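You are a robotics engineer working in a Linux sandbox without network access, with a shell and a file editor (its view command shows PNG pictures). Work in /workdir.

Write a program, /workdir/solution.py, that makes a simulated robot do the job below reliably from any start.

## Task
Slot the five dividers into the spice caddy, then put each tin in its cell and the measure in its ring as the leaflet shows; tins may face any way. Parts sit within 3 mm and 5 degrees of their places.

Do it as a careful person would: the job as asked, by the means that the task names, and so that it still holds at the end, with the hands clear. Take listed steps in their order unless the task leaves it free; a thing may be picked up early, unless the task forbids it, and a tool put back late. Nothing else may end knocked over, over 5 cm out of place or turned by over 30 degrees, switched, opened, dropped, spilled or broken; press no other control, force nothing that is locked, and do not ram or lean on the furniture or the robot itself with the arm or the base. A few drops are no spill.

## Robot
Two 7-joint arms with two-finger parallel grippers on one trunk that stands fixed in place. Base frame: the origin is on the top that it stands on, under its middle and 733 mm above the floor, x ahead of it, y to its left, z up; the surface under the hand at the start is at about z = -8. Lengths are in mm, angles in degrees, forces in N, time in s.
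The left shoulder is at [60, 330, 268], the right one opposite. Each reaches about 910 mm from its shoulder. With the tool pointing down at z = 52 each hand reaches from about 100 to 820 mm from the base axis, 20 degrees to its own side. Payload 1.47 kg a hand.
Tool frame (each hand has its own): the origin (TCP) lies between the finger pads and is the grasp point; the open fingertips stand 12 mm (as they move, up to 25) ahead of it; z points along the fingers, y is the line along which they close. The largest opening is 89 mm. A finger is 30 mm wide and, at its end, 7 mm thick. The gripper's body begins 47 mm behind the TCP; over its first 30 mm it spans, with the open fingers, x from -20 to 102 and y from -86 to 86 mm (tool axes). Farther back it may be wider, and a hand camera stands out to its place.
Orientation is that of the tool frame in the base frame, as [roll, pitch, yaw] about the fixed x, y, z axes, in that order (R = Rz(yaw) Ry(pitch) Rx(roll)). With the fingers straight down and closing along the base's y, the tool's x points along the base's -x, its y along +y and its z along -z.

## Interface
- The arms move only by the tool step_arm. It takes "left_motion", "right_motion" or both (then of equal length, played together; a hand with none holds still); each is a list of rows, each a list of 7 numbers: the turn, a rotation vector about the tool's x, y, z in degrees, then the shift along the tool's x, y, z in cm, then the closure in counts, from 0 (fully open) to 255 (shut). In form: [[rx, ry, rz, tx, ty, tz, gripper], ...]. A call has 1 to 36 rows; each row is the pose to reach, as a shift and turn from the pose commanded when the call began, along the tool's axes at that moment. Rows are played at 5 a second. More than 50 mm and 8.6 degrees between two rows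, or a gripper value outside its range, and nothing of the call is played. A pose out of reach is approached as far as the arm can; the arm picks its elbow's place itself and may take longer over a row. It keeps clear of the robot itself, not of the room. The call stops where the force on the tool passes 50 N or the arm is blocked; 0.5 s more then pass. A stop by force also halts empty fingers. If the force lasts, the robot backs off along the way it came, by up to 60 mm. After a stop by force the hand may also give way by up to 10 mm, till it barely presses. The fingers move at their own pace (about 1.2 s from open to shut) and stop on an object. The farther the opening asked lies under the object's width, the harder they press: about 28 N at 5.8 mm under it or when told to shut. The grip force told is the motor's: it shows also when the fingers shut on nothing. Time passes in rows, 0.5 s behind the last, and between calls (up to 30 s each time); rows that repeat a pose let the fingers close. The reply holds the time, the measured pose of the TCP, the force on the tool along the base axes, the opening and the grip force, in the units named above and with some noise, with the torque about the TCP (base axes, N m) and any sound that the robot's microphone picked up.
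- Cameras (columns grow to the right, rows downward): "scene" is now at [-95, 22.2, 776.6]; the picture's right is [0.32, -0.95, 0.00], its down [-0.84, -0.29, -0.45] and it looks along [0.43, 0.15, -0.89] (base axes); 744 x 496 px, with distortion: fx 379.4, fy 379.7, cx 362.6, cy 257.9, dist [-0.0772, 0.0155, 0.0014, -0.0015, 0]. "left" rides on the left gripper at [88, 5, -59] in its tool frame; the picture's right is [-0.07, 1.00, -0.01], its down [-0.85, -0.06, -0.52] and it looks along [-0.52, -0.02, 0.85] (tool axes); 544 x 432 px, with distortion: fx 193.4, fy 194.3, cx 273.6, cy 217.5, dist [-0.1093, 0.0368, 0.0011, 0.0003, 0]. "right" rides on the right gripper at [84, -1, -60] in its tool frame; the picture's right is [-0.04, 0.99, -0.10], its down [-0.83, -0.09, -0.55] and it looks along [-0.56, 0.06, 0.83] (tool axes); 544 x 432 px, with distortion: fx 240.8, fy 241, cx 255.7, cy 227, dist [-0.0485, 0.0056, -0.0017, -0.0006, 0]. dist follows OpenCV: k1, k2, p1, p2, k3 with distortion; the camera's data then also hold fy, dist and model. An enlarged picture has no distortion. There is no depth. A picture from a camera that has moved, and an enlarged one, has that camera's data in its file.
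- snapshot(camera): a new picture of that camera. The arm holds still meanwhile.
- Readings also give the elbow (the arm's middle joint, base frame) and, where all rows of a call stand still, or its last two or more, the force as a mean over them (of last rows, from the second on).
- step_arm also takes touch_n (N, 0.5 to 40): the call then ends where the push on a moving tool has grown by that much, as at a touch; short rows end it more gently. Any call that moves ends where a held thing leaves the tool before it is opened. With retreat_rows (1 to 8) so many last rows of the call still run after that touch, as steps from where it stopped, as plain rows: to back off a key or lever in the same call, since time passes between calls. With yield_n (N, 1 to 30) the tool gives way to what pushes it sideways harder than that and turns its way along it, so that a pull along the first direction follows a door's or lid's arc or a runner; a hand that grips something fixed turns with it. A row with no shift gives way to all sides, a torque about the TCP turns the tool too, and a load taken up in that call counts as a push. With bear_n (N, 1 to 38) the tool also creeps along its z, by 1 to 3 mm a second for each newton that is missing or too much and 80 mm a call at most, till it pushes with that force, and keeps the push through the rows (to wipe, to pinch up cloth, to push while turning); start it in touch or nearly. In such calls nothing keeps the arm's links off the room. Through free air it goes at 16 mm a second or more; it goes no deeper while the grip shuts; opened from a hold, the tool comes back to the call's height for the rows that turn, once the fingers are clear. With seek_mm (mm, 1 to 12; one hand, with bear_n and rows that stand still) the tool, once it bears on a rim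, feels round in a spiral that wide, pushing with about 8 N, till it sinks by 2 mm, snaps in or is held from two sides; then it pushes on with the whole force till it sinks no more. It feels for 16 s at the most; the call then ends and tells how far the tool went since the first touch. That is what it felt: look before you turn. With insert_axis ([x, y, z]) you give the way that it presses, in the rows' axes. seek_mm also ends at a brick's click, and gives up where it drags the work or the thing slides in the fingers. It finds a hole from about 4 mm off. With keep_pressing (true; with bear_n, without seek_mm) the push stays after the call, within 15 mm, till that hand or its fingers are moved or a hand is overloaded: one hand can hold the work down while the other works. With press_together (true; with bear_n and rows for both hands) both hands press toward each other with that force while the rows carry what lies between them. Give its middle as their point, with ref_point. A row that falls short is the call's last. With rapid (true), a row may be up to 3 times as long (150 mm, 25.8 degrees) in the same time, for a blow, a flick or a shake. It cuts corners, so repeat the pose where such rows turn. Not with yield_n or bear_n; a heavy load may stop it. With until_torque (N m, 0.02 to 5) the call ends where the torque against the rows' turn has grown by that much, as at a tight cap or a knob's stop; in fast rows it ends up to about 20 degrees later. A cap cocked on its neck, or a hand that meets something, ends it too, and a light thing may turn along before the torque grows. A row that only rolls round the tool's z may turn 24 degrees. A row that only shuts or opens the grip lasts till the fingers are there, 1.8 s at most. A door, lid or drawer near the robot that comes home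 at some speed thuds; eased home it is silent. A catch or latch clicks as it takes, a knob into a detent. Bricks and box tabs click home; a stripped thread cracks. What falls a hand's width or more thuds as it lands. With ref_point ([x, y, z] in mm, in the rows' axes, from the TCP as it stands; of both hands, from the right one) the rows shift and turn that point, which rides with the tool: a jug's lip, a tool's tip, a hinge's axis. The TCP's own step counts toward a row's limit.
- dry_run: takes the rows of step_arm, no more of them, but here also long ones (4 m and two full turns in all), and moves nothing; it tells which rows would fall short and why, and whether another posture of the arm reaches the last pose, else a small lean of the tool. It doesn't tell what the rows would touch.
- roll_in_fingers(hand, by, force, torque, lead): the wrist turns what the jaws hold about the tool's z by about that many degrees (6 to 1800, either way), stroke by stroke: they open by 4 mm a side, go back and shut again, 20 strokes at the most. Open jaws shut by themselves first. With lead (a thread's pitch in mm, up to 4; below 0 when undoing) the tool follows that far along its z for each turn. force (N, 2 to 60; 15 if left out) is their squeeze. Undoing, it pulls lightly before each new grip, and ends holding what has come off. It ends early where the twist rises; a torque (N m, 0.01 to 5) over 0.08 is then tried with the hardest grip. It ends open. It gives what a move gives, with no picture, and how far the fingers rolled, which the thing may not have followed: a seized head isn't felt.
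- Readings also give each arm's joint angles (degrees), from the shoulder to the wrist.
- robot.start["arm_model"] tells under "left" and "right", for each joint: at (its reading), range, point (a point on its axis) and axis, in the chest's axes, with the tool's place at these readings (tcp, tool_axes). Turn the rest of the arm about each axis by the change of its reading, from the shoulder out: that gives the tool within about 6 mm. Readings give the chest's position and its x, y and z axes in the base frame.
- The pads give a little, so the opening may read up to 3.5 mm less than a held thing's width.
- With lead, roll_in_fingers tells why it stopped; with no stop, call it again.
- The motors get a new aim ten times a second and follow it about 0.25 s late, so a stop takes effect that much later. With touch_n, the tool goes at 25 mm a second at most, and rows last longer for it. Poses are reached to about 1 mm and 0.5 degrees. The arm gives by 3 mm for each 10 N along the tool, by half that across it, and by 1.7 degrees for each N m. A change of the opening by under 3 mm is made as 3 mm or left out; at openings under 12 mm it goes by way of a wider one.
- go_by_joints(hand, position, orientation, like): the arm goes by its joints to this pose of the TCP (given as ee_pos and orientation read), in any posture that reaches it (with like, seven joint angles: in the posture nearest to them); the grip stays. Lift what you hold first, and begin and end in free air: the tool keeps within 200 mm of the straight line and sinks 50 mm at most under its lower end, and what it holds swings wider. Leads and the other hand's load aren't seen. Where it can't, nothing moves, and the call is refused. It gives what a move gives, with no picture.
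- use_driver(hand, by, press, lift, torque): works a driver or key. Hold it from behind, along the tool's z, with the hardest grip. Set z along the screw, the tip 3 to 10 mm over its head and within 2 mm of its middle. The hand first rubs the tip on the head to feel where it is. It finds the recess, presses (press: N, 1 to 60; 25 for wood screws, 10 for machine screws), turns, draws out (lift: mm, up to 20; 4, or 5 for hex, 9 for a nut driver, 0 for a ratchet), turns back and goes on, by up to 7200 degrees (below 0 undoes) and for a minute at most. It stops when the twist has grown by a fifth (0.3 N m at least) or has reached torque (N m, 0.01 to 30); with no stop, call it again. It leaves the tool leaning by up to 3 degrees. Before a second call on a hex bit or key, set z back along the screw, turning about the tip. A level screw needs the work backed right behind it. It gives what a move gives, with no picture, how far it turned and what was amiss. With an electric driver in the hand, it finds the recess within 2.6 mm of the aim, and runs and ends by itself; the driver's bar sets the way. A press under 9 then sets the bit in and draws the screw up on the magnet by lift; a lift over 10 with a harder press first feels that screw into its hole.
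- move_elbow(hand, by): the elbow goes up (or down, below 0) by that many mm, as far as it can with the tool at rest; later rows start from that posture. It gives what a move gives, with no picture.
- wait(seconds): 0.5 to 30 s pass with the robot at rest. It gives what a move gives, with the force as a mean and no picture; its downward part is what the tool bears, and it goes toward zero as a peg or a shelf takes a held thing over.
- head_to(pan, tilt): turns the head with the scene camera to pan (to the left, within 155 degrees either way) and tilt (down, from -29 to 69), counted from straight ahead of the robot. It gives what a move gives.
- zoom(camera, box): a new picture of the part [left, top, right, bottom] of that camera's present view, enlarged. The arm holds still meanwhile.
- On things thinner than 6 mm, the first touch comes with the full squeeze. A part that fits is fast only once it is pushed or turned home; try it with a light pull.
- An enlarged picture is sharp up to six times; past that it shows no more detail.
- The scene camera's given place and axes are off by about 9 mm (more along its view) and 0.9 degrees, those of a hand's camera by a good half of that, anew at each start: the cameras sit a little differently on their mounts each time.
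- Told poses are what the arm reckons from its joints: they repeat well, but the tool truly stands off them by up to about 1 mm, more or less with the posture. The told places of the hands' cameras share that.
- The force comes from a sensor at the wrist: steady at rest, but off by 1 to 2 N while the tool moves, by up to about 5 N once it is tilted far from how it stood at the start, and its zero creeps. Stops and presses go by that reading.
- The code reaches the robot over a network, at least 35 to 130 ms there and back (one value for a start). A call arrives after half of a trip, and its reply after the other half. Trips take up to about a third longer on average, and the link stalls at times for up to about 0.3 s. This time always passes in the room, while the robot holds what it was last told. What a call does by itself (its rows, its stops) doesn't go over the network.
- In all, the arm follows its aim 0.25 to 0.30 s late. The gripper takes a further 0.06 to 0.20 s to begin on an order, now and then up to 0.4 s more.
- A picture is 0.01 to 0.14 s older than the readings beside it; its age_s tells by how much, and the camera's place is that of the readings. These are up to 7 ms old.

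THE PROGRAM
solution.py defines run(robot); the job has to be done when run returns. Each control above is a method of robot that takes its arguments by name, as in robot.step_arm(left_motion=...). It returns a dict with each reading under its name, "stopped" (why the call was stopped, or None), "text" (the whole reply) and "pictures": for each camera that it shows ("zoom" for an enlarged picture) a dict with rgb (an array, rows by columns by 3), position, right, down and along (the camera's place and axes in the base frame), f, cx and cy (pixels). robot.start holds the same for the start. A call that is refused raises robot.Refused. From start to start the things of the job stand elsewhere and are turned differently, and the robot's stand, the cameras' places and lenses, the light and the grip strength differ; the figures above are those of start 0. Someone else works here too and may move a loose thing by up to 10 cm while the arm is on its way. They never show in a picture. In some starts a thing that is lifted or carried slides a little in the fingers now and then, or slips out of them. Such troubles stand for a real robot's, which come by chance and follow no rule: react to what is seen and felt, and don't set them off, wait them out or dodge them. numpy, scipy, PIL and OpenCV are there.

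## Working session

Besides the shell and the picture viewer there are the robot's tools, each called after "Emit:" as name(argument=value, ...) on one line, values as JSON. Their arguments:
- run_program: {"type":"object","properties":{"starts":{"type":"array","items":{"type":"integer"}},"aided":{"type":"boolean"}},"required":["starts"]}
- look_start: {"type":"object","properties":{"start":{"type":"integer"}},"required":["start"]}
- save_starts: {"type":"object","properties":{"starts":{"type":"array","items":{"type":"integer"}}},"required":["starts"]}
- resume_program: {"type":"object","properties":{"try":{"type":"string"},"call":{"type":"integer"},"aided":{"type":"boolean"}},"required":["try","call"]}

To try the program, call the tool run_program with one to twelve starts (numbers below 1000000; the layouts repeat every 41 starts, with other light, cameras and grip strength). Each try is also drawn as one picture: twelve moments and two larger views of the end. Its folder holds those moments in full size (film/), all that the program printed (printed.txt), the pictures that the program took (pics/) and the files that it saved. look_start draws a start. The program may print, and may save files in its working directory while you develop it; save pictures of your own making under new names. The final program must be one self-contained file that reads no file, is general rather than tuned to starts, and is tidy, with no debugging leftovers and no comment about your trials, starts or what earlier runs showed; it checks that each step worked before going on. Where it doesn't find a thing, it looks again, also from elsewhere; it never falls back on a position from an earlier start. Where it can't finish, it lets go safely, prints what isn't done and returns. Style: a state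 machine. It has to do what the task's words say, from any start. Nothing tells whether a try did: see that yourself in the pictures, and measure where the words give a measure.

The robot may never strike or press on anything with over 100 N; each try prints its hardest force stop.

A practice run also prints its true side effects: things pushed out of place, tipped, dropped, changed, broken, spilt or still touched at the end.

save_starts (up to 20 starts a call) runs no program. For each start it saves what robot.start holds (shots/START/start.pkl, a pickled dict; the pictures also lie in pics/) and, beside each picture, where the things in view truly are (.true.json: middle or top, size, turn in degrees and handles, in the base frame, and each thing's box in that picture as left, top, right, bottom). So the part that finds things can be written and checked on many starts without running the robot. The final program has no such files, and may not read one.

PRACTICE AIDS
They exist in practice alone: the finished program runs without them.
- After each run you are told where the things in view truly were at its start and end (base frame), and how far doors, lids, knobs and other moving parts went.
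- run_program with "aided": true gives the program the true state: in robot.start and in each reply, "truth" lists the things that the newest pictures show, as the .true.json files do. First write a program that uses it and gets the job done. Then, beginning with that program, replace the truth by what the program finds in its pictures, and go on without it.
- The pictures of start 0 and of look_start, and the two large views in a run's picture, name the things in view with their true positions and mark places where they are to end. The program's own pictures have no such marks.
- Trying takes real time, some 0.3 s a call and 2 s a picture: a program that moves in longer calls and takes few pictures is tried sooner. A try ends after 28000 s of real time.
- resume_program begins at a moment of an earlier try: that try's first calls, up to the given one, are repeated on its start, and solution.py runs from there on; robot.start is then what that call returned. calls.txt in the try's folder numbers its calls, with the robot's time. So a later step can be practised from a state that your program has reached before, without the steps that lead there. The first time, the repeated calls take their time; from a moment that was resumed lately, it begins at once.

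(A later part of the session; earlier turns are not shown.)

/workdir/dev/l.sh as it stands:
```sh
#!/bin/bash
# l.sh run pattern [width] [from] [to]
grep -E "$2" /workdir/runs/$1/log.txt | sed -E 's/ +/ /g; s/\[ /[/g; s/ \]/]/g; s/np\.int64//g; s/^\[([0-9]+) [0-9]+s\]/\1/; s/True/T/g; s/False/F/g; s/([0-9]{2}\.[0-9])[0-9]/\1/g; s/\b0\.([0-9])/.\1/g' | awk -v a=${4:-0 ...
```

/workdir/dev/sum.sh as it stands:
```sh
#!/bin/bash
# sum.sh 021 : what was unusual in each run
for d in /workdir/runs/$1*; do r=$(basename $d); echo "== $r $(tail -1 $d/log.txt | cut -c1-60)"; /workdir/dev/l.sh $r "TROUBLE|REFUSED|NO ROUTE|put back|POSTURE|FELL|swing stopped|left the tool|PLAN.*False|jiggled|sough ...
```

```bash
cd /workdir && cat src/30_arm.py
```

```text
# ---------------------------------------------------------------- arms

WIDEST = 88.8
TWIST_LIMIT, SWING_LIMIT = 132.0, 119.0
TOUCH, PUSH = 3.0, 8.0
SLIDE, CLIP_PLAY = 9.0, 3.0


def tip_lead(opening):
    """How far the fingertips stand ahead of the TCP."""
    return np.sqrt(55.0 ** 2 - (opening / 2 - 9.5) ** 2) - 30.0


def hand_boxes(opening):
    """The hand as boxes (low corner, high corner) in the tool frame; the camera comes last."""
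    tip, inner = tip_lead(opening), opening / 2
    finger = [((-15, inner, tip - 38), (15, inner + 7, tip)),
              ((-13, inner, tip - 40), (13, inner + 13, tip - 8)),
              ((-14, inner, tip - 52), (14, inner + 24, tip - 39)),
              ((-12, min(inner + 4, 28), -85), (12, 48 + 0.86 * inner, tip - 52))]
    mirrored = [((a[0], -b[1], a[2]), (b[0], -a[1], b[2])) for a, b in finger]
    body = [((-24, -50, -70), (24, 50, -44)), ((-50, -52, -150), (34, 52, -66)),
            ((-45, -45, -260), (45, 45, -150)), ((30, -22, -115), (106, 22, -50))]
    return np.array(finger + mirrored + body, float)


def loaded_boxes(opening, load):
    if load is None:
        return hand_boxes(opening)
    points = load.surface()
    pieces = np.array_split(points[np.argsort(points[:, 0])], 3)
    return np.r_[hand_boxes(opening), [(piece.min(0), piece.max(0)) for piece in pieces]]


def box_corners(box, margin=0.0):
    return np.array(list(itertools.product(*zip(box[0] - margin, box[1] + margin))))


def clearance(poses, boxes, points):
    """For each pose, the least distance between the points and boxes that ride with the tool."""
    middle, half = boxes.mean(1), (boxes[:, 1] - boxes[:, 0]) / 2
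    low, high = boxes[:, 0].min(0) - 40, boxes[:, 1].max(0) + 40
    least = np.full(len(poses), 40.0)
    for i, (pose, axes) in enumerate(zip(poses, axes_of(poses))):
        local = (points - pose[:3]) @ axes
        local = local[np.all((local > low) & (local < high), 1)]
        if len(local):
            out = np.abs(local[:, None] - middle) - half
            least[i] = min(40.0, np.min(norm(np.maximum(out, 0)) + np.minimum(out.max(-1), 0)))
    return least


def lowest(poses, boxes):
    corners = np.concatenate([box_corners(box) for box in boxes])
    return np.asarray(poses)[..., 2] + (axes_of(poses)[..., 2, :] @ corners.T).min(-1)


def subdivide(start, path, shift, turn):
    """The poses along a path, no farther apart than the given shift and turn."""
    poses = []
    for goal in path:
        change = goal - start
        count = int(max(1, np.ceil(norm(change[:3]) / shift), np.ceil(np.abs(change[3:]).sum() / turn)))
        poses += [start + change * k / count for k in range(1, count + 1)]
        start = goal
    return np.array(poses)


class Kinematics:
    """Postures of one arm with its elbow up."""

    def __init__(self, start, side):
        model = start["arm_model"][side]
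        chest, turn = np.array(start["chest position"]), np.array(start["chest axes"])
        self.at = np.array(model["at"])
        self.points = np.array(model["point"]) @ turn + chest
        self.axes = unit(np.array(model["axis"]) @ turn)
        self.tcp = np.array(model["tcp"]) @ turn + chest
        self.tool = Rotation.from_matrix((np.array(model["tool_axes"]) @ turn).T).as_matrix()
        self.limits = np.array(model["range"]).T + [[2], [-2]]
        self.limits[0, [1, 3]] = -52, 28
        self.shoulder = self.points[0]

    def forward(self, joints):
        """Joint places, joint axes, TCPs and tool axes for many sets of joint angles."""
        turn, shift = np.tile(np.eye(3), (len(joints), 1, 1)), np.zeros((len(joints), 3))
        places, axes = [], []
        for point, axis, angles in zip(self.points, self.axes, np.radians(joints - self.at).T):
            places.append(turn @ point + shift)
            axes.append(turn @ axis)
            turn = turn @ Rotation.from_rotvec(angles[:, None] * axis).as_matrix()
            shift = places[-1] - turn @ point
        return np.stack(places, 1), np.stack(axes, 1), turn @ self.tcp + shift, turn @ self.tool

    def poses(self, joints):
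        return pose_from(*self.forward(joints)[2:])

    def solve(self, poses):
        """Joint angles for many poses, and which of the poses they reach."""
        poses = np.asarray(poses)
        goal, sense = axes_of(poses), np.sign(self.axes[0, 2])
        outward = bearing(poses[:, :3] - self.shoulder)
        twist = wrap(poses[:, 3] - outward)
        joints = np.zeros((len(poses), 7)) + [0, 15, 0, 110, 0, 55, 0]
        joints[:, 0], joints[:, 6] = sense * outward, -sense * twist
        freedom = np.array([1, 1, 0.05, 1, 1, 1, 1])
        for _ in range(30):
            places, axes, tcp, tool = self.forward(joints)
            miss = np.c_[poses[:, :3] - tcp, 200 * Rotation.from_matrix(goal @ tool.transpose(0, 2, 1)).as_rotvec()]
            if np.abs(miss).max() < 0.05:
                break
            rates = np.concatenate([np.cross(axes, tcp[:, None] - places), 200 * axes], 2) * freedom[:, None]
            damping = (10 + 40 * norm(miss))[:, None, None] * np.eye(7)
            step = np.linalg.solve(rates @ rates.transpose(0, 2, 1) + damping, rates @ miss[..., None])
            step = np.degrees(step[..., 0]) * freedom
            joints = np.clip(joints + step / np.maximum(1, np.abs(step).max(1) / 15)[:, None], *self.limits)
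        return joints, (norm(miss) < 1.0) & (np.abs(joints[:, 6]) < 165)

    def spare(self, joints):
        """By how much each posture stays within the range in which the arm works well."""
        return np.c_[joints - self.limits[0], self.limits[1] - joints,
                     [SWING_LIMIT, TWIST_LIMIT] - np.abs(joints[:, [0, 6]])].min(1)

    @staticmethod
    def strain(joints):
        """A cost for postures that are swung far round, or whose wrist is so straight that it may flip."""
        return (np.maximum(np.abs(joints[:, 0]) - 85, 0) / 8) ** 2 + 6 * np.exp(-(joints[:, 5] / 18) ** 2)

    def balls(self, joints):
        """Middles and radii of balls that enclose the arm from its elbow to its wrist."""
        places, axes, _, _ = self.forward(joints)
        elbow, wrist = places[:, 3], places[:, 5]
        back = axes[:, 4] * np.sign(np.sum(axes[:, 4] * (elbow - wrist), 1))[:, None]
        middles = [elbow, places[:, 6]] + [wrist + back * k for k in (0, 60, 120, 180, 240, 300)]
        return np.stack(middles, 1), np.array([90.0, 50, 70, 70, 60, 55, 55, 60])


class Arm:
    """One arm with its gripper and camera. It keeps track of the pose last commanded."""

    def __init__(self, robot, side):
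        self.robot, self.side = robot, side
        self.kinematics = Kinematics(robot.start, side)
        self.zero = np.zeros((2, 3))
        self.read(robot.start)
        self.aim = self.pose.copy()
        self.closure = 0.0
        self.mount, self.tint, self.drift = np.zeros(6), np.ones(3), np.zeros(3)
        self.unreached = np.zeros((0, 6))
        self.lens = View(robot.start["pictures"][side])
        self.lens_place = (self.lens.place - self.pose[:3]) @ axes_of(self.pose)
        self.lens_axes = axes_of(self.pose).T @ self.lens.axes
        self.load = None

    def read(self, reply):
        def reading(name):
            return np.array(reply[f"{self.side}_{name}"], float)

        axes = Rotation.from_euler("xyz", reading("orientation"), degrees=True).as_matrix()
        self.pose = self.unwound(pose_from(reading("ee_pos"), axes))
        self.force, self.moment = reading("wrist_force") - self.zero[0], reading("moment") - self.zero[1]
        self.opening, self.joints = float(reading("grip_width")), reading("joint angles")
        self.stopped = reply.get("stopped")

    def outward(self, point):
        return bearing(np.asarray(point)[..., :3] - self.kinematics.shoulder)

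    def twist(self, pose):
        return wrap(np.asarray(pose)[..., 3] - self.outward(pose))

    def unwound(self, pose):
        """The same pose, with its yaw counted so that the wrist never turns through its stop."""
        pose = np.array(pose, float)
        pose[..., 3] = self.outward(pose) + self.twist(pose)
        return pose

    def rows(self, poses):
        start = axes_of(self.aim)
        turns = Rotation.from_matrix(start.T @ axes_of(poses)).as_rotvec(degrees=True)
        return np.c_[turns, (poses[:, :3] - self.aim[:3]) @ start / 10, np.full(len(poses), self.closure)].tolist()

    def follow(self, path, pace=40.0, **options):
        """Moves along the path at pace mm a row. Returns whether it came to its end unstopped."""
        poses = subdivide(self.aim, self.unwound(path), pace, 7.5)
        poses = np.r_[poses, poses[-1:]]
        for part in np.array_split(poses, (len(poses) + 21) // 22):
            self.read(self.robot.step_arm(**{f"{self.side}_motion": self.rows(part)}, **options))
            if self.stopped:
                log("  stopped", self.side, self.stopped[:150], self.pose, self.force)  #dbg
                line = subdivide(self.aim, np.r_[[self.aim], part], 0.1, 0.1)
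                self.aim = self.pose + np.clip(min(line - self.pose, key=norm), -0.7, 0.7)
                break
            self.aim = part[-1]
        if norm(self.pose - self.aim) > 8:
            log("  FELL SHORT", self.side, self.aim, self.pose, self.joints)  #dbg
            self.aim = self.pose.copy()
            return False
        return not self.stopped

    def move(self, *path, pace=40.0):
        if not self.follow(path, pace):
            raise Trouble(f"the {self.side} arm did not get where it was sent")

    def feel_down(self, height, doubt, push=TOUCH):
        """Lowers the TCP gently to about that height. Returns where it touched, or None."""
        for z, pace in ((height + doubt, 3.0), (height - doubt, 1.0)):
            if z < self.aim[2] and not self.follow([at_height(self.aim, z)], pace, touch_n=push):
                return self.pose[2]
        return None

    def tare(self):
        """Takes the present force and moment as those of a hand that touches nothing."""
        self.rest()
        self.zero = self.zero + np.array([self.force, self.moment])
        self.force, self.moment = np.zeros((2, 3))

    def caught(self):
        """Whether something holds the load up."""
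        return bool(self.stopped) or self.force[2] > 1.5 or norm(self.moment[:2]) > 0.22

    def jiggle(self, goal, radius):
        """Goes to a pose close by, in two level loops."""
        start = self.aim
        loops = [shifted(start + share * (self.unwound(goal) - start), radius * heading(720 * share))
                 for share in np.arange(0, 1, 1 / 12)]
        self.follow(loops + [goal], 1.5 + radius / 3, touch_n=PUSH)

    def give_way(self):
        """Yields to what pushes the load sideways or twists it."""
        if norm(self.force[:2]) > 1.5 or abs(self.moment[2]) > 0.15:
            self.move(self.aim + np.r_[0.4 * np.clip(self.force[:2], -4, 4), 0, np.clip(2 * self.moment[2], -1, 1), 0, 0])

    def work_down(self, height, slip, doubt=2.0):
        """Lowers the load till it stands firm. Returns whether the TCP is then at about that height.

        Where it catches higher up than the doubt allows, it is jiggled. If it then still stands
        firm, it may have slid down in the fingers, by slip at the most.
        """
        radius = 0.0
        for _ in range(24):
            log("   work", radius, not self.stopped, self.pose[2] - height, (self.force @ axes_of(self.pose)).round(1), self.moment @ axes_of(self.pose))  #dbg
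            above, step = self.pose[2] - height, 3 if radius else 8
            if (self.stopped or self.force[2] > PUSH) and above < (slip if radius else doubt):
                return True
            radius = radius + 1.8 if self.caught() and above > doubt else 0.0
            if above < -SLIDE or radius > 6:
                return 0 < above < slip
            self.give_way()
            if radius:
                self.jiggle(shifted(self.aim, (-1 if self.force[2] > 1.5 else -2.5) * UP), radius)
            else:
                self.follow([shifted(self.aim, -step * UP)], 1.5, touch_n=PUSH)
        return False

    def ease_down(self, height):
        """Lowers the load in short steps till it stands. Returns whether the TCP is then at about that height."""
        while not self.caught() and self.aim[2] > height - SLIDE:
            self.follow([shifted(self.aim, -1.5 * UP)])
            log("   ease", self.pose[2] - height, (self.force @ axes_of(self.pose)).round(1))  #dbg
        return self.caught() and self.pose[2] < height + SLIDE

    def trace(self, path):
        """Moves along the path if all of it is in reach. Returns whether it is."""
        in_reach = "every row is in reach" in self.robot.dry_run(**{f"{self.side}_motion": self.rows(path)})["text"]
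        log("  trace", in_reach)  #dbg
        if in_reach:
            self.move(*path)
        return in_reach

    def swing(self, pose, joints):
        """Goes to the pose by the joints, or else the same way by rows. Returns False if the robot can do neither."""
        angles = Rotation.from_matrix(axes_of(pose)).as_euler("xyz", degrees=True)
        try:
            self.read(self.robot.go_by_joints(hand=self.side, position=pose[:3].tolist(),
                                              orientation=angles.tolist(), like=joints.tolist()))
        except self.robot.Refused:
            return self.trace(np.r_[self.kinematics.poses(np.linspace(self.joints, joints, 10)[1:-1]), [pose]])
        self.aim = self.unwound(pose)
        if self.stopped or norm(self.pose - self.aim) > 5:
            log("  swing stopped", self.stopped, self.pose, self.aim)  #dbg
            self.aim = self.pose.copy()
            raise Trouble(f"the {self.side} arm was stopped on its way")
        if np.abs(self.joints - joints).max() > 10: log("  POSTURE", self.joints, joints)  #dbg
        return True

    def sweep(self, pose, joints):
        """Swings with all joints in step. The robot keeps to that way only if it bulges little, so it goes by halves."""
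        halfway = (self.joints + joints) / 2
        middle = self.kinematics.poses(halfway[None])[0]
        bulge = middle[:3] - (self.pose[:3] + pose[:3]) / 2
        if norm(bulge) < 140 and bulge[2] > -35 or norm(self.pose[:3] - pose[:3]) < 100:
            return self.swing(pose, joints)
        return self.sweep(middle, halfway) and self.sweep(pose, joints)

    def bar(self, pose):
        self.unreached = np.r_[self.unreached, [self.unwound(pose)]]

    def barred(self, poses):
        """Which of the poses lie close to one to which there was no way."""
        return np.any(norm(self.unwound(poses)[:, None] - self.unreached) < 20, 1)

    def boxes(self):
        return loaded_boxes(self.opening, self.load)

    def carried(self):
        """The load, which is kept in the tool's frame, as it hangs in the room."""
        axes = axes_of(self.pose)
        return self.load.put(self.pose[:3] + axes @ self.load.place, axes @ self.load.axes)

    def note_load(self, part):
        axes = axes_of(self.pose)
        self.load = part.put((part.place - self.pose[:3]) @ axes, axes.T @ part.axes)

    def has(self, hold):
        """Whether the shut fingers stand as far apart as they should with that hold."""
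        return max(hold.span - 4.5, 1.0) < self.opening < hold.span + 2

    def grip(self, opening):
        closure = float(np.clip((WIDEST - opening) / WIDEST * 255, 0, 255))
        if closure != self.closure:
            self.closure = closure
            self.read(self.robot.step_arm(**{f"{self.side}_motion": self.rows(np.array([self.aim] * 2))}))

    def let_go(self):
        """Opens the fingers round the load, once they no longer press it down."""
        if self.force[2] > TOUCH:
            self.move(shifted(self.aim, 0.25 * min(self.force[2], 12) * UP))
        self.grip(self.load.opening)
        self.load = None

    def rest(self):
        self.read(self.robot.wait(seconds=0.5))

    def camera_at(self, pose):
        """The view, without a new picture, that the hand's camera has at a pose."""
        view = copy.copy(self.lens)
        view.told_place = pose[:3] + axes_of(pose) @ self.lens_place
        view.told_axes = axes_of(pose) @ self.lens_axes
        view.remount(self.mount)
        return view

    def previews(self, poses):
        """Such views for many poses, with the fingers and their load masked."""
        free = self.without_hand(self.camera_at(self.pose)).without([self.carried()] if self.load else []).free
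        for pose in poses:
            view = self.camera_at(pose)
            view.free = free
            yield view

    def camera_pose(self, place, yaw, tilt):
        """The pose that puts the hand's camera at a place."""
        pose = make_pose(place, yaw, tilt)
        return shifted(pose, -axes_of(pose) @ self.lens_place)

    def look(self, points=None):
        """A picture, enlarged round the points where they fill only a part of it."""
        picture = None
        if points is not None:
            size = np.array(self.lens.rgb.shape[1::-1], float)
            pixels = np.clip(self.camera_at(self.pose).project(np.reshape(points, (-1, 3))), 0, size)
            low, high = pixels.min(0), pixels.max(0)
            share = max(np.max((high - low) / size), 1 / 6)
            if share < 0.85:
                low = np.clip((low + high - share * size) / 2, 0, size * (1 - share))
                box = np.floor(np.r_[low, low + share * size]).tolist()
                picture = self.robot.zoom(camera=self.side, box=box)["pictures"]["zoom"]
        if picture is None:
            picture = self.robot.snapshot(camera=self.side)["pictures"][self.side]
        return self.without_hand(View(picture, self.mount, self.tint))

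    def without_hand(self, view):
        view, margin = view.without([]), 2.0 if self.mount.any() else 6.0
        for box in hand_boxes(self.opening)[:-2]:
            view.hide(self.pose[:3] + np.maximum(box_corners(box, margin), [-99, -99, -85]) @ axes_of(self.pose).T)
        return view
```

Emit:
run_program(starts=[173,174,176,179,183,184])

```text
start 173: the program ran to its end; ended at 785 s after 440 calls; force stops 0; side effects: none; picture: runs/045_start173/film.png
truly, at the start (base frame, mm): bamboo spice caddy middle [603.0, -61.0, -158.0], turned 180.0 degrees; long caddy divider middle [625.0, -506.0, -159.0], turned -171.0 degrees; long caddy divider middle [618.0, -460.0, -159.0], turned -171.0 degrees; short caddy divider middle [610.0, -414.0, -159.0], turned -171.0 degrees; short caddy divider middle [603.0, -368.0, -159.0], turned -171.0 degrees; short caddy divider middle [595.0, -321.0, -159.0], turned -171.0 degrees; caraway tin middle [466.0, 232.0, -145.0], turned 64.0 degrees; cayenne tin middle [724.0, 391.0, -148.0], turned -149.0 degrees; cinnamon tin middle [410.0, 116.0, -141.0], turned -83.0 degrees; fennel tin middle [541.0, 244.0, -145.0], turned 65.0 degrees; garlic tin middle [379.0, 295.0, -145.0], turned 112.0 degrees; juniper tin middle [605.0, 296.0, -145.0], turned -18.0 degrees; nigella tin middle [529.0, 320.0, -145.0], turned 66.0 degrees; oregano tin middle [454.0, 308.0, -145.0], turned 113.0 degrees; paprika tin middle [689.0, 245.0, -148.0], turned -98.0 degrees; poppy tin middle [402.0, 211.0, -145.0], turned 91.0 degrees
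truly, at the end (base frame, mm): bamboo spice caddy middle [603.0, -61.0, -158.0], turned 180.0 degrees; long caddy divider middle [625.0, -506.0, -159.0], turned -171.0 degrees; long caddy divider middle [618.0, -460.0, -159.0], turned -171.0 degrees; short caddy divider middle [610.0, -414.0, -159.0], turned -171.0 degrees; short caddy divider middle [603.0, -368.0, -159.0], turned -171.0 degrees; short caddy divider middle [595.0, -321.0, -159.0], turned -171.0 degrees; caraway tin middle [466.0, 232.0, -145.0], turned 64.0 degrees; cayenne tin middle [724.0, 391.0, -148.0], turned -149.0 degrees; cinnamon tin middle [410.0, 116.0, -141.0], turned -83.0 degrees; fennel tin middle [541.0, 244.0, -145.0], turned 65.0 degrees; garlic tin middle [379.0, 295.0, -145.0], turned 112.0 degrees; juniper tin middle [605.0, 296.0, -145.0], turned -18.0 degrees; nigella tin middle [529.0, 320.0, -145.0], turned 66.0 degrees; oregano tin middle [454.0, 308.0, -145.0], turned 113.0 degrees; paprika tin middle [689.0, 245.0, -148.0], turned -98.0 degrees; poppy tin middle [402.0, 211.0, -145.0], turned 91.0 degrees
Giving up: a tin is not where it was.
Not done: long divider 1, long divider 2, short divider 1, short divider 2, short divider 3, tin 1 of row 1, t

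start 174: the program ran to its end; ended at 2577 s after 1106 calls; force stops 0; side effects: none; picture: runs/045_start174/film.png
truly, at the start (base frame, mm): bamboo spice caddy middle [585.0, -37.0, -163.0], turned 77.0 degrees; long caddy divider middle [469.0, -449.0, -163.0], turned 165.0 degrees; long caddy divider middle [480.0, -408.0, -163.0], turned 165.0 degrees; short caddy divider middle [491.0, -368.0, -163.0], turned 165.0 degrees; short caddy divider middle [502.0, -327.0, -163.0], turned 165.0 degrees; short caddy divider middle [513.0, -287.0, -163.0], turned 165.0 degrees; caraway tin middle [545.0, 296.0, -150.0], turned 46.0 degrees; cayenne tin middle [704.0, 346.0, -150.0], turned 93.0 degrees; cinnamon tin middle [460.0, 233.0, -150.0], turned 70.0 degrees; fennel tin middle [619.0, 284.0, -150.0], turned 47.0 degrees; garlic tin middle [485.0, 382.0, -150.0], turned 94.0 degrees; juniper tin middle [680.0, 197.0, -150.0], turned 71.0 degrees; nigella tin middle [631.0, 358.0, -150.0], turned 48.0 degrees; oregano tin middle [554.0, 363.0, -156.0], turned -16.0 degrees; paprika tin middle [692.0, 272.0, -150.0], turned 72.0 degrees; poppy tin middle [472.0, 308.0, -150.0], turned 49.0 degrees
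truly, at the end (base frame, mm): bamboo spice caddy middle [585.0, -37.0, -163.0], turned 77.0 degrees; long caddy divider middle [469.0, -449.0, -163.0], turned 165.0 degrees; long caddy divider middle [608.0, -60.0, -158.0], turned -103.0 degrees; short caddy divider middle [491.0, -368.0, -163.0], turned 165.0 degrees; short caddy divider middle [502.0, -327.0, -163.0], turned 165.0 degrees; short caddy divider middle [513.0, -287.0, -163.0], turned 165.0 degrees; caraway tin middle [545.0, 296.0, -150.0], turned 46.0 degrees; cayenne tin middle [704.0, 346.0, -150.0], turned 93.0 degrees; cinnamon tin middle [460.0, 233.0, -150.0], turned 70.0 degrees; fennel tin middle [619.0, 284.0, -150.0], turned 47.0 degrees; garlic tin middle [485.0, 382.0, -150.0], turned 94.0 degrees; juniper tin middle [680.0, 197.0, -150.0], turned 71.0 degrees; nigella tin middle [631.0, 358.0, -150.0], turned 48.0 degrees; oregano tin middle [554.0, 363.0, -156.0], turned -16.0 degrees; paprika tin middle [692.0, 272.0, -150.0], turned 72.0 degrees; poppy tin middle [472.0, 308.0, -150.0], turned 49.0 degrees
Giving up: the long divider is not where it was.
Not done: long divider 1, short divider 1, short divider 2, short divider 3, tin 1 of row 1, tin 2 of row 1, t

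start 176: the program ran to its end; ended at 1739 s after 1131 calls; force stops 0; side effects: none; picture: runs/045_start176/film.png
truly, at the start (base frame, mm): bamboo spice caddy middle [558.0, -47.0, -159.0], turned 98.0 degrees; long caddy divider middle [616.0, -456.0, -160.0], turned 12.0 degrees; long caddy divider middle [623.0, -422.0, -160.0], turned 10.0 degrees; short caddy divider middle [614.0, -376.0, -160.0], turned 10.0 degrees; short caddy divider middle [622.0, -353.0, -160.0], turned 11.0 degrees; short caddy divider middle [580.0, -275.0, -160.0], turned 3.0 degrees; caraway tin middle [606.0, 187.0, -146.0], turned -101.0 degrees; cayenne tin middle [677.0, 417.0, -150.0], turned 26.0 degrees; cinnamon tin middle [419.0, 154.0, -146.0], turned 55.0 degrees; fennel tin middle [534.0, 294.0, -146.0], turned -14.0 degrees; garlic tin middle [466.0, 274.0, -146.0], turned -134.0 degrees; juniper tin middle [451.0, 354.0, -146.0], turned -154.0 degrees; nigella tin middle [562.0, 385.0, -146.0], turned -70.0 degrees; oregano tin middle [483.0, 198.0, -146.0], turned -158.0 degrees; paprika tin middle [757.0, 281.0, -150.0], turned -98.0 degrees; poppy tin middle [408.0, 254.0, -146.0], turned -51.0 degrees
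truly, at the end (base frame, mm): bamboo spice caddy middle [558.0, -47.0, -159.0], turned 98.0 degrees; long caddy divider middle [530.0, -71.0, -154.0], turned 98.0 degrees; long caddy divider middle [592.0, -63.0, -154.0], turned 98.0 degrees; short caddy divider middle [561.0, -67.0, -154.0], turned 8.0 degrees; short caddy divider middle [570.0, -128.0, -154.0], turned 8.0 degrees; short caddy divider middle [553.0, -6.0, -154.0], turned 8.0 degrees; caraway tin middle [512.0, -168.0, -139.0], turned -128.0 degrees; cayenne tin middle [504.0, -107.0, -139.0], turned -122.0 degrees; cinnamon tin middle [497.0, -45.0, -139.0], turned 19.0 degrees; fennel tin middle [487.0, 17.0, -139.0], turned -59.0 degrees; garlic tin middle [574.0, -161.0, -139.0], turned 91.0 degrees; juniper tin middle [565.0, -97.0, -139.0], turned -101.0 degrees; nigella tin middle [558.0, -36.0, -139.0], turned -115.0 degrees; oregano tin middle [549.0, 26.0, -139.0], turned -158.0 degrees; paprika tin middle [635.0, -151.0, -139.0], turned -71.0 degrees; poppy tin middle [627.0, -89.0, -139.0], turned -58.0 degrees
The caddy is complete.

start 179: the program ran to its end; ended at 1259 s after 868 calls; force stops 0; side effects: none; picture: runs/045_start179/film.png
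truly, at the start (base frame, mm): bamboo spice caddy middle [620.0, -7.0, -156.0], turned -9.0 degrees; long caddy divider middle [489.0, -411.0, -157.0], turned -13.0 degrees; long caddy divider middle [502.0, -385.0, -157.0], turned -17.0 degrees; short caddy divider middle [515.0, -342.0, -157.0], turned -17.0 degrees; short caddy divider middle [528.0, -298.0, -157.0], turned -3.0 degrees; short caddy divider middle [541.0, -255.0, -157.0], turned 163.0 degrees; caraway tin middle [546.0, 398.0, -143.0], turned 66.0 degrees; cayenne tin middle [714.0, 217.0, -143.0], turned 13.0 degrees; cinnamon tin middle [507.0, 354.0, -143.0], turned 112.0 degrees; fennel tin middle [850.0, 224.0, -147.0], turned 80.0 degrees; garlic tin middle [584.0, 222.0, -143.0], turned -80.0 degrees; juniper tin middle [841.0, 305.0, -147.0], turned -16.0 degrees; nigella tin middle [826.0, 131.0, -147.0], turned -168.0 degrees; oregano tin middle [639.0, 411.0, -143.0], turned -51.0 degrees; paprika tin middle [644.0, 332.0, -143.0], turned 131.0 degrees; poppy tin middle [762.0, 372.0, -143.0], turned 166.0 degrees
truly, at the end (base frame, mm): bamboo spice caddy middle [620.0, -7.0, -156.0], turned -9.0 degrees; long caddy divider middle [606.0, 26.0, -151.0], turned -9.0 degrees; long caddy divider middle [596.0, -33.0, -151.0], turned -9.0 degrees; short caddy divider middle [541.0, 6.0, -151.0], turned 81.0 degrees; short caddy divider middle [660.0, -13.0, -151.0], turned -99.0 degrees; short caddy divider middle [601.0, -3.0, -151.0], turned -99.0 degrees; caraway tin middle [521.0, 70.0, -137.0], turned 34.0 degrees; cayenne tin middle [582.0, 61.0, -137.0], turned -4.0 degrees; cinnamon tin middle [641.0, 51.0, -137.0], turned 57.0 degrees; fennel tin middle [702.0, 41.0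, -137.0], turned -4.0 degrees; garlic tin middle [512.0, 10.0, -137.0], turned -119.0 degrees; juniper tin middle [571.0, 2.0, -137.0], turned -10.0 degrees; nigella tin middle [632.0, -7.0, -137.0], turned -10.0 degrees; oregano tin middle [691.0, -18.0, -137.0], turned 15.0 degrees; paprika tin middle [503.0, -49.0, -137.0], turned 77.0 degrees; poppy tin middle [562.0, -58.0, -137.0], turned 112.0 degrees
The caddy is complete.

start 183: the program ran to its end; ended at 1132 s after 795 calls; force stops 0; side effects: none; picture: runs/045_start183/film.png
truly, at the start (base frame, mm): bamboo spice caddy middle [581.0, -5.0, -164.0], turned 164.0 degrees; long caddy divider middle [503.0, -388.0, -165.0], turned -13.0 degrees; long caddy divider middle [529.0, -366.0, -165.0], turned -11.0 degrees; short caddy divider middle [524.0, -296.0, -165.0], turned 177.0 degrees; short caddy divider middle [534.0, -250.0, -165.0], turned -13.0 degrees; short caddy divider middle [544.0, -205.0, -165.0], turned -13.0 degrees; caraway tin middle [520.0, 400.0, -150.0], turned -52.0 degrees; cayenne tin middle [827.0, 368.0, -154.0], turned 70.0 degrees; cinnamon tin middle [483.0, 254.0, -150.0], turned -141.0 degrees; fennel tin middle [564.0, 250.0, -150.0], turned -91.0 degrees; garlic tin middle [730.0, 264.0, -150.0], turned -41.0 degrees; juniper tin middle [681.0, 298.0, -150.0], turned 99.0 degrees; nigella tin middle [520.0, 335.0, -150.0], turned 46.0 degrees; oregano tin middle [605.0, 341.0, -150.0], turned -42.0 degrees; paprika tin middle [584.0, 445.0, -150.0], turned 168.0 degrees; poppy tin middle [669.0, 404.0, -150.0], turned -115.0 degrees
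truly, at the end (base frame, mm): bamboo spice caddy middle [581.0, -5.0, -164.0], turned 164.0 degrees; long caddy divider middle [592.0, -41.0, -158.0], turned -16.0 degrees; long caddy divider middle [610.0, 20.0, -158.0], turned -16.0 degrees; short caddy divider middle [540.0, 8.0, -158.0], turned -106.0 degrees; short caddy divider middle [600.0, -11.0, -158.0], turned 74.0 degrees; short caddy divider middle [662.0, -28.0, -158.0], turned 74.0 degrees; caraway tin middle [672.0, -97.0, -144.0], turned -178.0 degrees; cayenne tin middle [614.0, -79.0, -144.0], turned 46.0 degrees; cinnamon tin middle [554.0, -62.0, -144.0], turned -172.0 degrees; fennel tin middle [494.0, -44.0, -144.0], turned -121.0 degrees; garlic tin middle [692.0, -39.0, -144.0], turned -50.0 degrees; juniper tin middle [631.0, -20.0, -144.0], turned 38.0 degrees; nigella tin middle [571.0, -2.0, -144.0], turned -16.0 degrees; oregano tin middle [511.0, 16.0, -144.0], turned -103.0 degrees; paprika tin middle [709.0, 22.0, -144.0], turned 14.0 degrees; poppy tin middle [649.0, 40.0, -144.0], turned -179.0 degrees
The caddy is complete.

start 184: the program ran to its end; ended at 1077 s after 769 calls; force stops 0; side effects: none; picture: runs/045_start184/film.png
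truly, at the start (base frame, mm): bamboo spice caddy middle [521.0, -18.0, -160.0], turned -103.0 degrees; long caddy divider middle [527.0, -467.0, -161.0], turned -10.0 degrees; long caddy divider middle [527.0, -417.0, -161.0], turned -5.0 degrees; short caddy divider middle [531.0, -373.0, -161.0], turned -175.0 degrees; short caddy divider middle [534.0, -329.0, -161.0], turned -5.0 degrees; short caddy divider middle [538.0, -285.0, -161.0], turned -5.0 degrees; caraway tin middle [545.0, 388.0, -147.0], turned 116.0 degrees; cayenne tin middle [639.0, 319.0, -147.0], turned 129.0 degrees; cinnamon tin middle [478.0, 380.0, -147.0], turned 70.0 degrees; fennel tin middle [465.0, 291.0, -147.0], turned -86.0 degrees; garlic tin middle [695.0, 278.0, -147.0], turned 28.0 degrees; juniper tin middle [837.0, 240.0, -151.0], turned -92.0 degrees; nigella tin middle [788.0, 394.0, -151.0], turned -48.0 degrees; oregano tin middle [442.0, 195.0, -147.0], turned 121.0 degrees; paprika tin middle [676.0, 372.0, -147.0], turned -42.0 degrees; poppy tin middle [568.0, 201.0, -147.0], turned -67.0 degrees
truly, at the end (base frame, mm): bamboo spice caddy middle [521.0, -18.0, -160.0], turned -103.0 degrees; long caddy divider middle [554.0, -6.0, -155.0], turned 77.0 degrees; long caddy divider middle [497.0, 7.0, -155.0], turned 77.0 degrees; short caddy divider middle [513.0, -57.0, -155.0], turned 167.0 degrees; short caddy divider middle [526.0, 0.0, -155.0], turned -13.0 degrees; short caddy divider middle [539.0, 57.0, -155.0], turned -13.0 degrees; caraway tin middle [603.0, 72.0, -141.0], turned 12.0 degrees; cayenne tin middle [590.0, 15.0, -141.0], turned 46.0 degrees; cinnamon tin middle [577.0, -42.0, -141.0], turned -13.0 degrees; fennel tin middle [564.0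, -98.0, -141.0], turned 141.0 degrees; garlic tin middle [546.0, 86.0, -141.0], turned -23.0 degrees; juniper tin middle [534.0, 29.0, -141.0], turned -90.0 degrees; nigella tin middle [519.0, -29.0, -141.0], turned -47.0 degrees; oregano tin middle [506.0, -85.0, -141.0], turned 108.0 degrees; paprika tin middle [489.0, 99.0, -141.0], turned -108.0 degrees; poppy tin middle [476.0, 42.0, -141.0], turned -111.0 degrees
The caddy is complete.
```

```bash
cd /workdir && dev/sum.sh 045 110 12; dev/l.sh 045_start173 "." 160 0 150 | head -90
```

```text
== 045_start173 [440 785s] real 950.57 cpu 158.24
121 POSTURE [40.1 19.3 -4. 163.9 18.7 -7.1 28.3] [39.8 19.8 -.76 162.9 30.9 -6.93 18.9]
142 TROUBLE a tin is not where it was
176 TROUBLE a tin is not where it was
212 TROUBLE a tin is not where it was
249 TROUBLE a tin is not where it was
285 TROUBLE a tin is not where it was
318 TROUBLE a tin is not where it was
352 TROUBLE a tin is not where it was
402 TROUBLE a tin is not where it was
436 TROUBLE a tin is not where it was
== 045_start174 [1106 2576s] real 3362.77 cpu 1311.81
1 FELL SHORT left [535.1 321.2 380. -180.2 .1 -.2] [534.2 321.1 332.6 -180.3 -.1 -.1] [-2.5 36.2 8.6 49.3 174.
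173 TROUBLE the long divider is not where it was
183 POSTURE [-23.8 .5 15.2 134.9 0. 39.5 -.8] [-8.6 .61 0. 134.8 .09 39.5 -.76]
295 TROUBLE the long divider is not where it was
305 POSTURE [-22.7 .7 14.8 134.8 0. 39.3 -.9] [-7.81 .71 0. 134.6 .09 39.6 -.76]
385 POSTURE [15.2 0. -15.6 135.2 -4.4 40.7 39.1] [-.45 -.06 -0. 135.2 -4.47 40.8 39.0]
456 TROUBLE the long divider is not where it was
536 TROUBLE the fingers missed the long divider
685 TROUBLE the long divider is not where it was
799 TROUBLE the long divider is not where it was
828 TROUBLE the long divider is not where it was
882 TROUBLE the long divider is not where it was
== 045_start176 [1131 1739s] real 2082.69 cpu 240.93
446 TROUBLE the fingers missed the tin
780 stopped left stopped in row 4 (left hand): the held thing left the tool; the commanded pose is now the mea
780 TROUBLE the left arm did not get where it was sent
830 TROUBLE the caddy is not where it was
979 POSTURE [42.7 27. -6.1 145.7 3.8 -12.2 6.1] [39.9 27.1 -.42 145.3 17.9 -12.6 -6.26]
1030 stopped right stopped in row 4 (right hand): the held thing left the tool; the commanded pose is now the 
1030 TROUBLE the right arm did not get where it was sent
1086 POSTURE [42.9 27.2 -6. 145.8 4.6 -12.5 5.7] [39.9 27.1 -.42 145.3 17.9 -12.6 -6.23]
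1098 POSTURE [21.2 30.2 -2.5 137.1 -29.9 -7.9 22.1] [21.4 29.8 .42 138.8 -12.1 -8.76 6.31]
== 045_start179 [868 1259s] real 1587.58 cpu 190.65
241 TROUBLE the short divider is not where it was
567 TROUBLE the tin is not to be seen in its place
== 045_start183 [795 1132s] real 1418.3 cpu 118.12
558 stopped left stopped in row 3 (left hand): the held thing left the tool; the commanded pose is now the mea
558 TROUBLE the left arm did not get where it was sent
612 stopped left stopped in row 3 (left hand): the held thing left the tool; the commanded pose is now the mea
612 TROUBLE the left arm did not get where it was sent
754 POSTURE [36.7 26.8 -3.7 145.6 -2.9 -12.3 6.3] [35.4 26.6 -.17 145.6 7.32 -12.3 -2.62]
== 045_start184 [769 1077s] real 1395.03 cpu 144.87
715 POSTURE [-19.3 4.2 12. 122.2 23.9 39. -26.9] [-7.94 3.97 .45 122.2 25.2 39.1 -27.9]
756 POSTURE [49.1 27.8 -5.5 143.4 3.8 -10.8 5.6] [47.0 27.9 -.5 142.9 19.2 -11.1 -8.15]
0 stand_ready 
4 find_work 
24 caddy [622.1 -66.4 -130.] -.48 1.03 .57
24 leaflet 98.4 .78 .86
24 leaflet 111.6 .53 .32
24 leaflet 176.6 .51 .34
24 calibrate 182
48 rough right 8 [623.1 -61.0 -138.9] .24 103.1 .91 [-1.46 1.3 2.37 -.26 .26 -.33]
48 ring -23.5
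48 ring 90.5
53 stopped right stopped in row 7 (right hand): the force on the tool changed by as much as was asked; the commanded pose now lies on the row's line, as far alo
53 floor [623.6 -61.2 -142.5 25.5 -.2 -.2] 1.12 [.1 -.2 -.2]
54 calibrated right 8 [623.1 -61.0 -137.7] -179.8 103.5 .91 [-1.55 2.08 .51 -.22 .27 -.29]
54 tint [.81 .81 .71]
78 rough left 7 [622.5 -62.7 -139.8] 179.7 104.2 .89 [.02 -2.87 2.31 -.22 -.26 -.09]
78 ring 117.9
78 ring -14.4
83 stopped left stopped in row 8 (left hand): the force on the tool changed by as much as was asked; the commanded pose now lies on the row's line, as far along
83 floor [622.5 -62.2 -143.2 -35. -0. -.2] 1.7 [-.2 .1 -.1]
84 calibrated left 7 [622.5 -62.7 -138.1] 179.6 103.4 .94 [.43 -1.51 2.45 -.03 -.33 -.05]
84 tint [.72 .68 .55]
84 read_leaflet 
88 plan .81 .5 (131, 106)
88 search 182
97 found tin [553.8 167.0 -144.7] .0 .9 T
97 found tin [471.4 138.1 -145.2] .0 .9 T
97 found tin [402.2 210.4 -145.6] .0 .92 T
97 found tin [379.9 294.8 -145.9] .0 .77 T
97 found tin [541.7 242.8 -145.1] .0 .97 T
97 found tin [605.7 294.6 -145.1] .0 .96 T
97 found tin [466.9 230.7 -145.7] .0 .98 T
97 found tin [689.9 243.5 -147.3] .0 1.0 T
97 found tin [454.9 306.7 -145.5] .0 .97 T
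97 found tin [725.3 388.9 -147.1] .0 .85 T
97 found tin [410.4 115.1 -141.3] 13.6 .9 T
97 found tin [529.9 318.9 -145.5] .0 .89 T
97 scanned [582.7 275.0 -177.5] 3 [0, 0, 12, 0]
108 found measure [823.6 -372.6 -155.6] .0 .67 T
108 found measure [823.9 -372.6 -156.0] .0 .67 T
108 found long divider [618.5 -459.2 -157.8] .12 .81 T
108 found long divider [626.2 -505.3 -158.] .05 .97 T
108 found short divider [595.2 -321.4 -157.1] .09 .88 T
108 found short divider [610.7 -413.1 -157.4] .02 .93 T
108 found short divider [602.9 -367.2 -157.4] .16 .94 T
108 found measure [500.1 -65.3 -157.1] 92.9 .62 T
108 found measure [564.2 -564.2 -155.1] 107.7 .52 T
108 found measure [616.5 -564.5 -176.1] 91.9 .51 F
108 scanned [682.1 -397.6 -177.5] 3 [2, 3, 12, 0]
114 second look measure [823.5 -374.0 -155.9] .0 .97 T
114 identify 184
120 lid [379.9 294.8 -145.9] [195.9 195.3 234.1] 1.0
121 POSTURE [40.1 19.3 -4. 163.9 18.7 -7.1 28.3] [39.8 19.8 -.76 162.9 30.9 -6.93 18.9]
123 lid [402.2 210.4 -145.6] [101.8 102.9 128.5] 1.0
126 lid [410.4 115.1 -141.3] [78.4 54.1 50.1] .94
132 lid [410.4 115.1 -141.3] [90.6 61.3 55.6] .85
137 lid [410.4 115.1 -141.3] [79.8 56.2 53.5] .83
142 lid [410.4 115.1 -141.3] [91.8 62.9 56.4] .77
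142 TROUBLE a tin is not where it was
142 recover 
147 caddy [-.03 -2.34 .92] .52 144 (12,)
147 search 184
```

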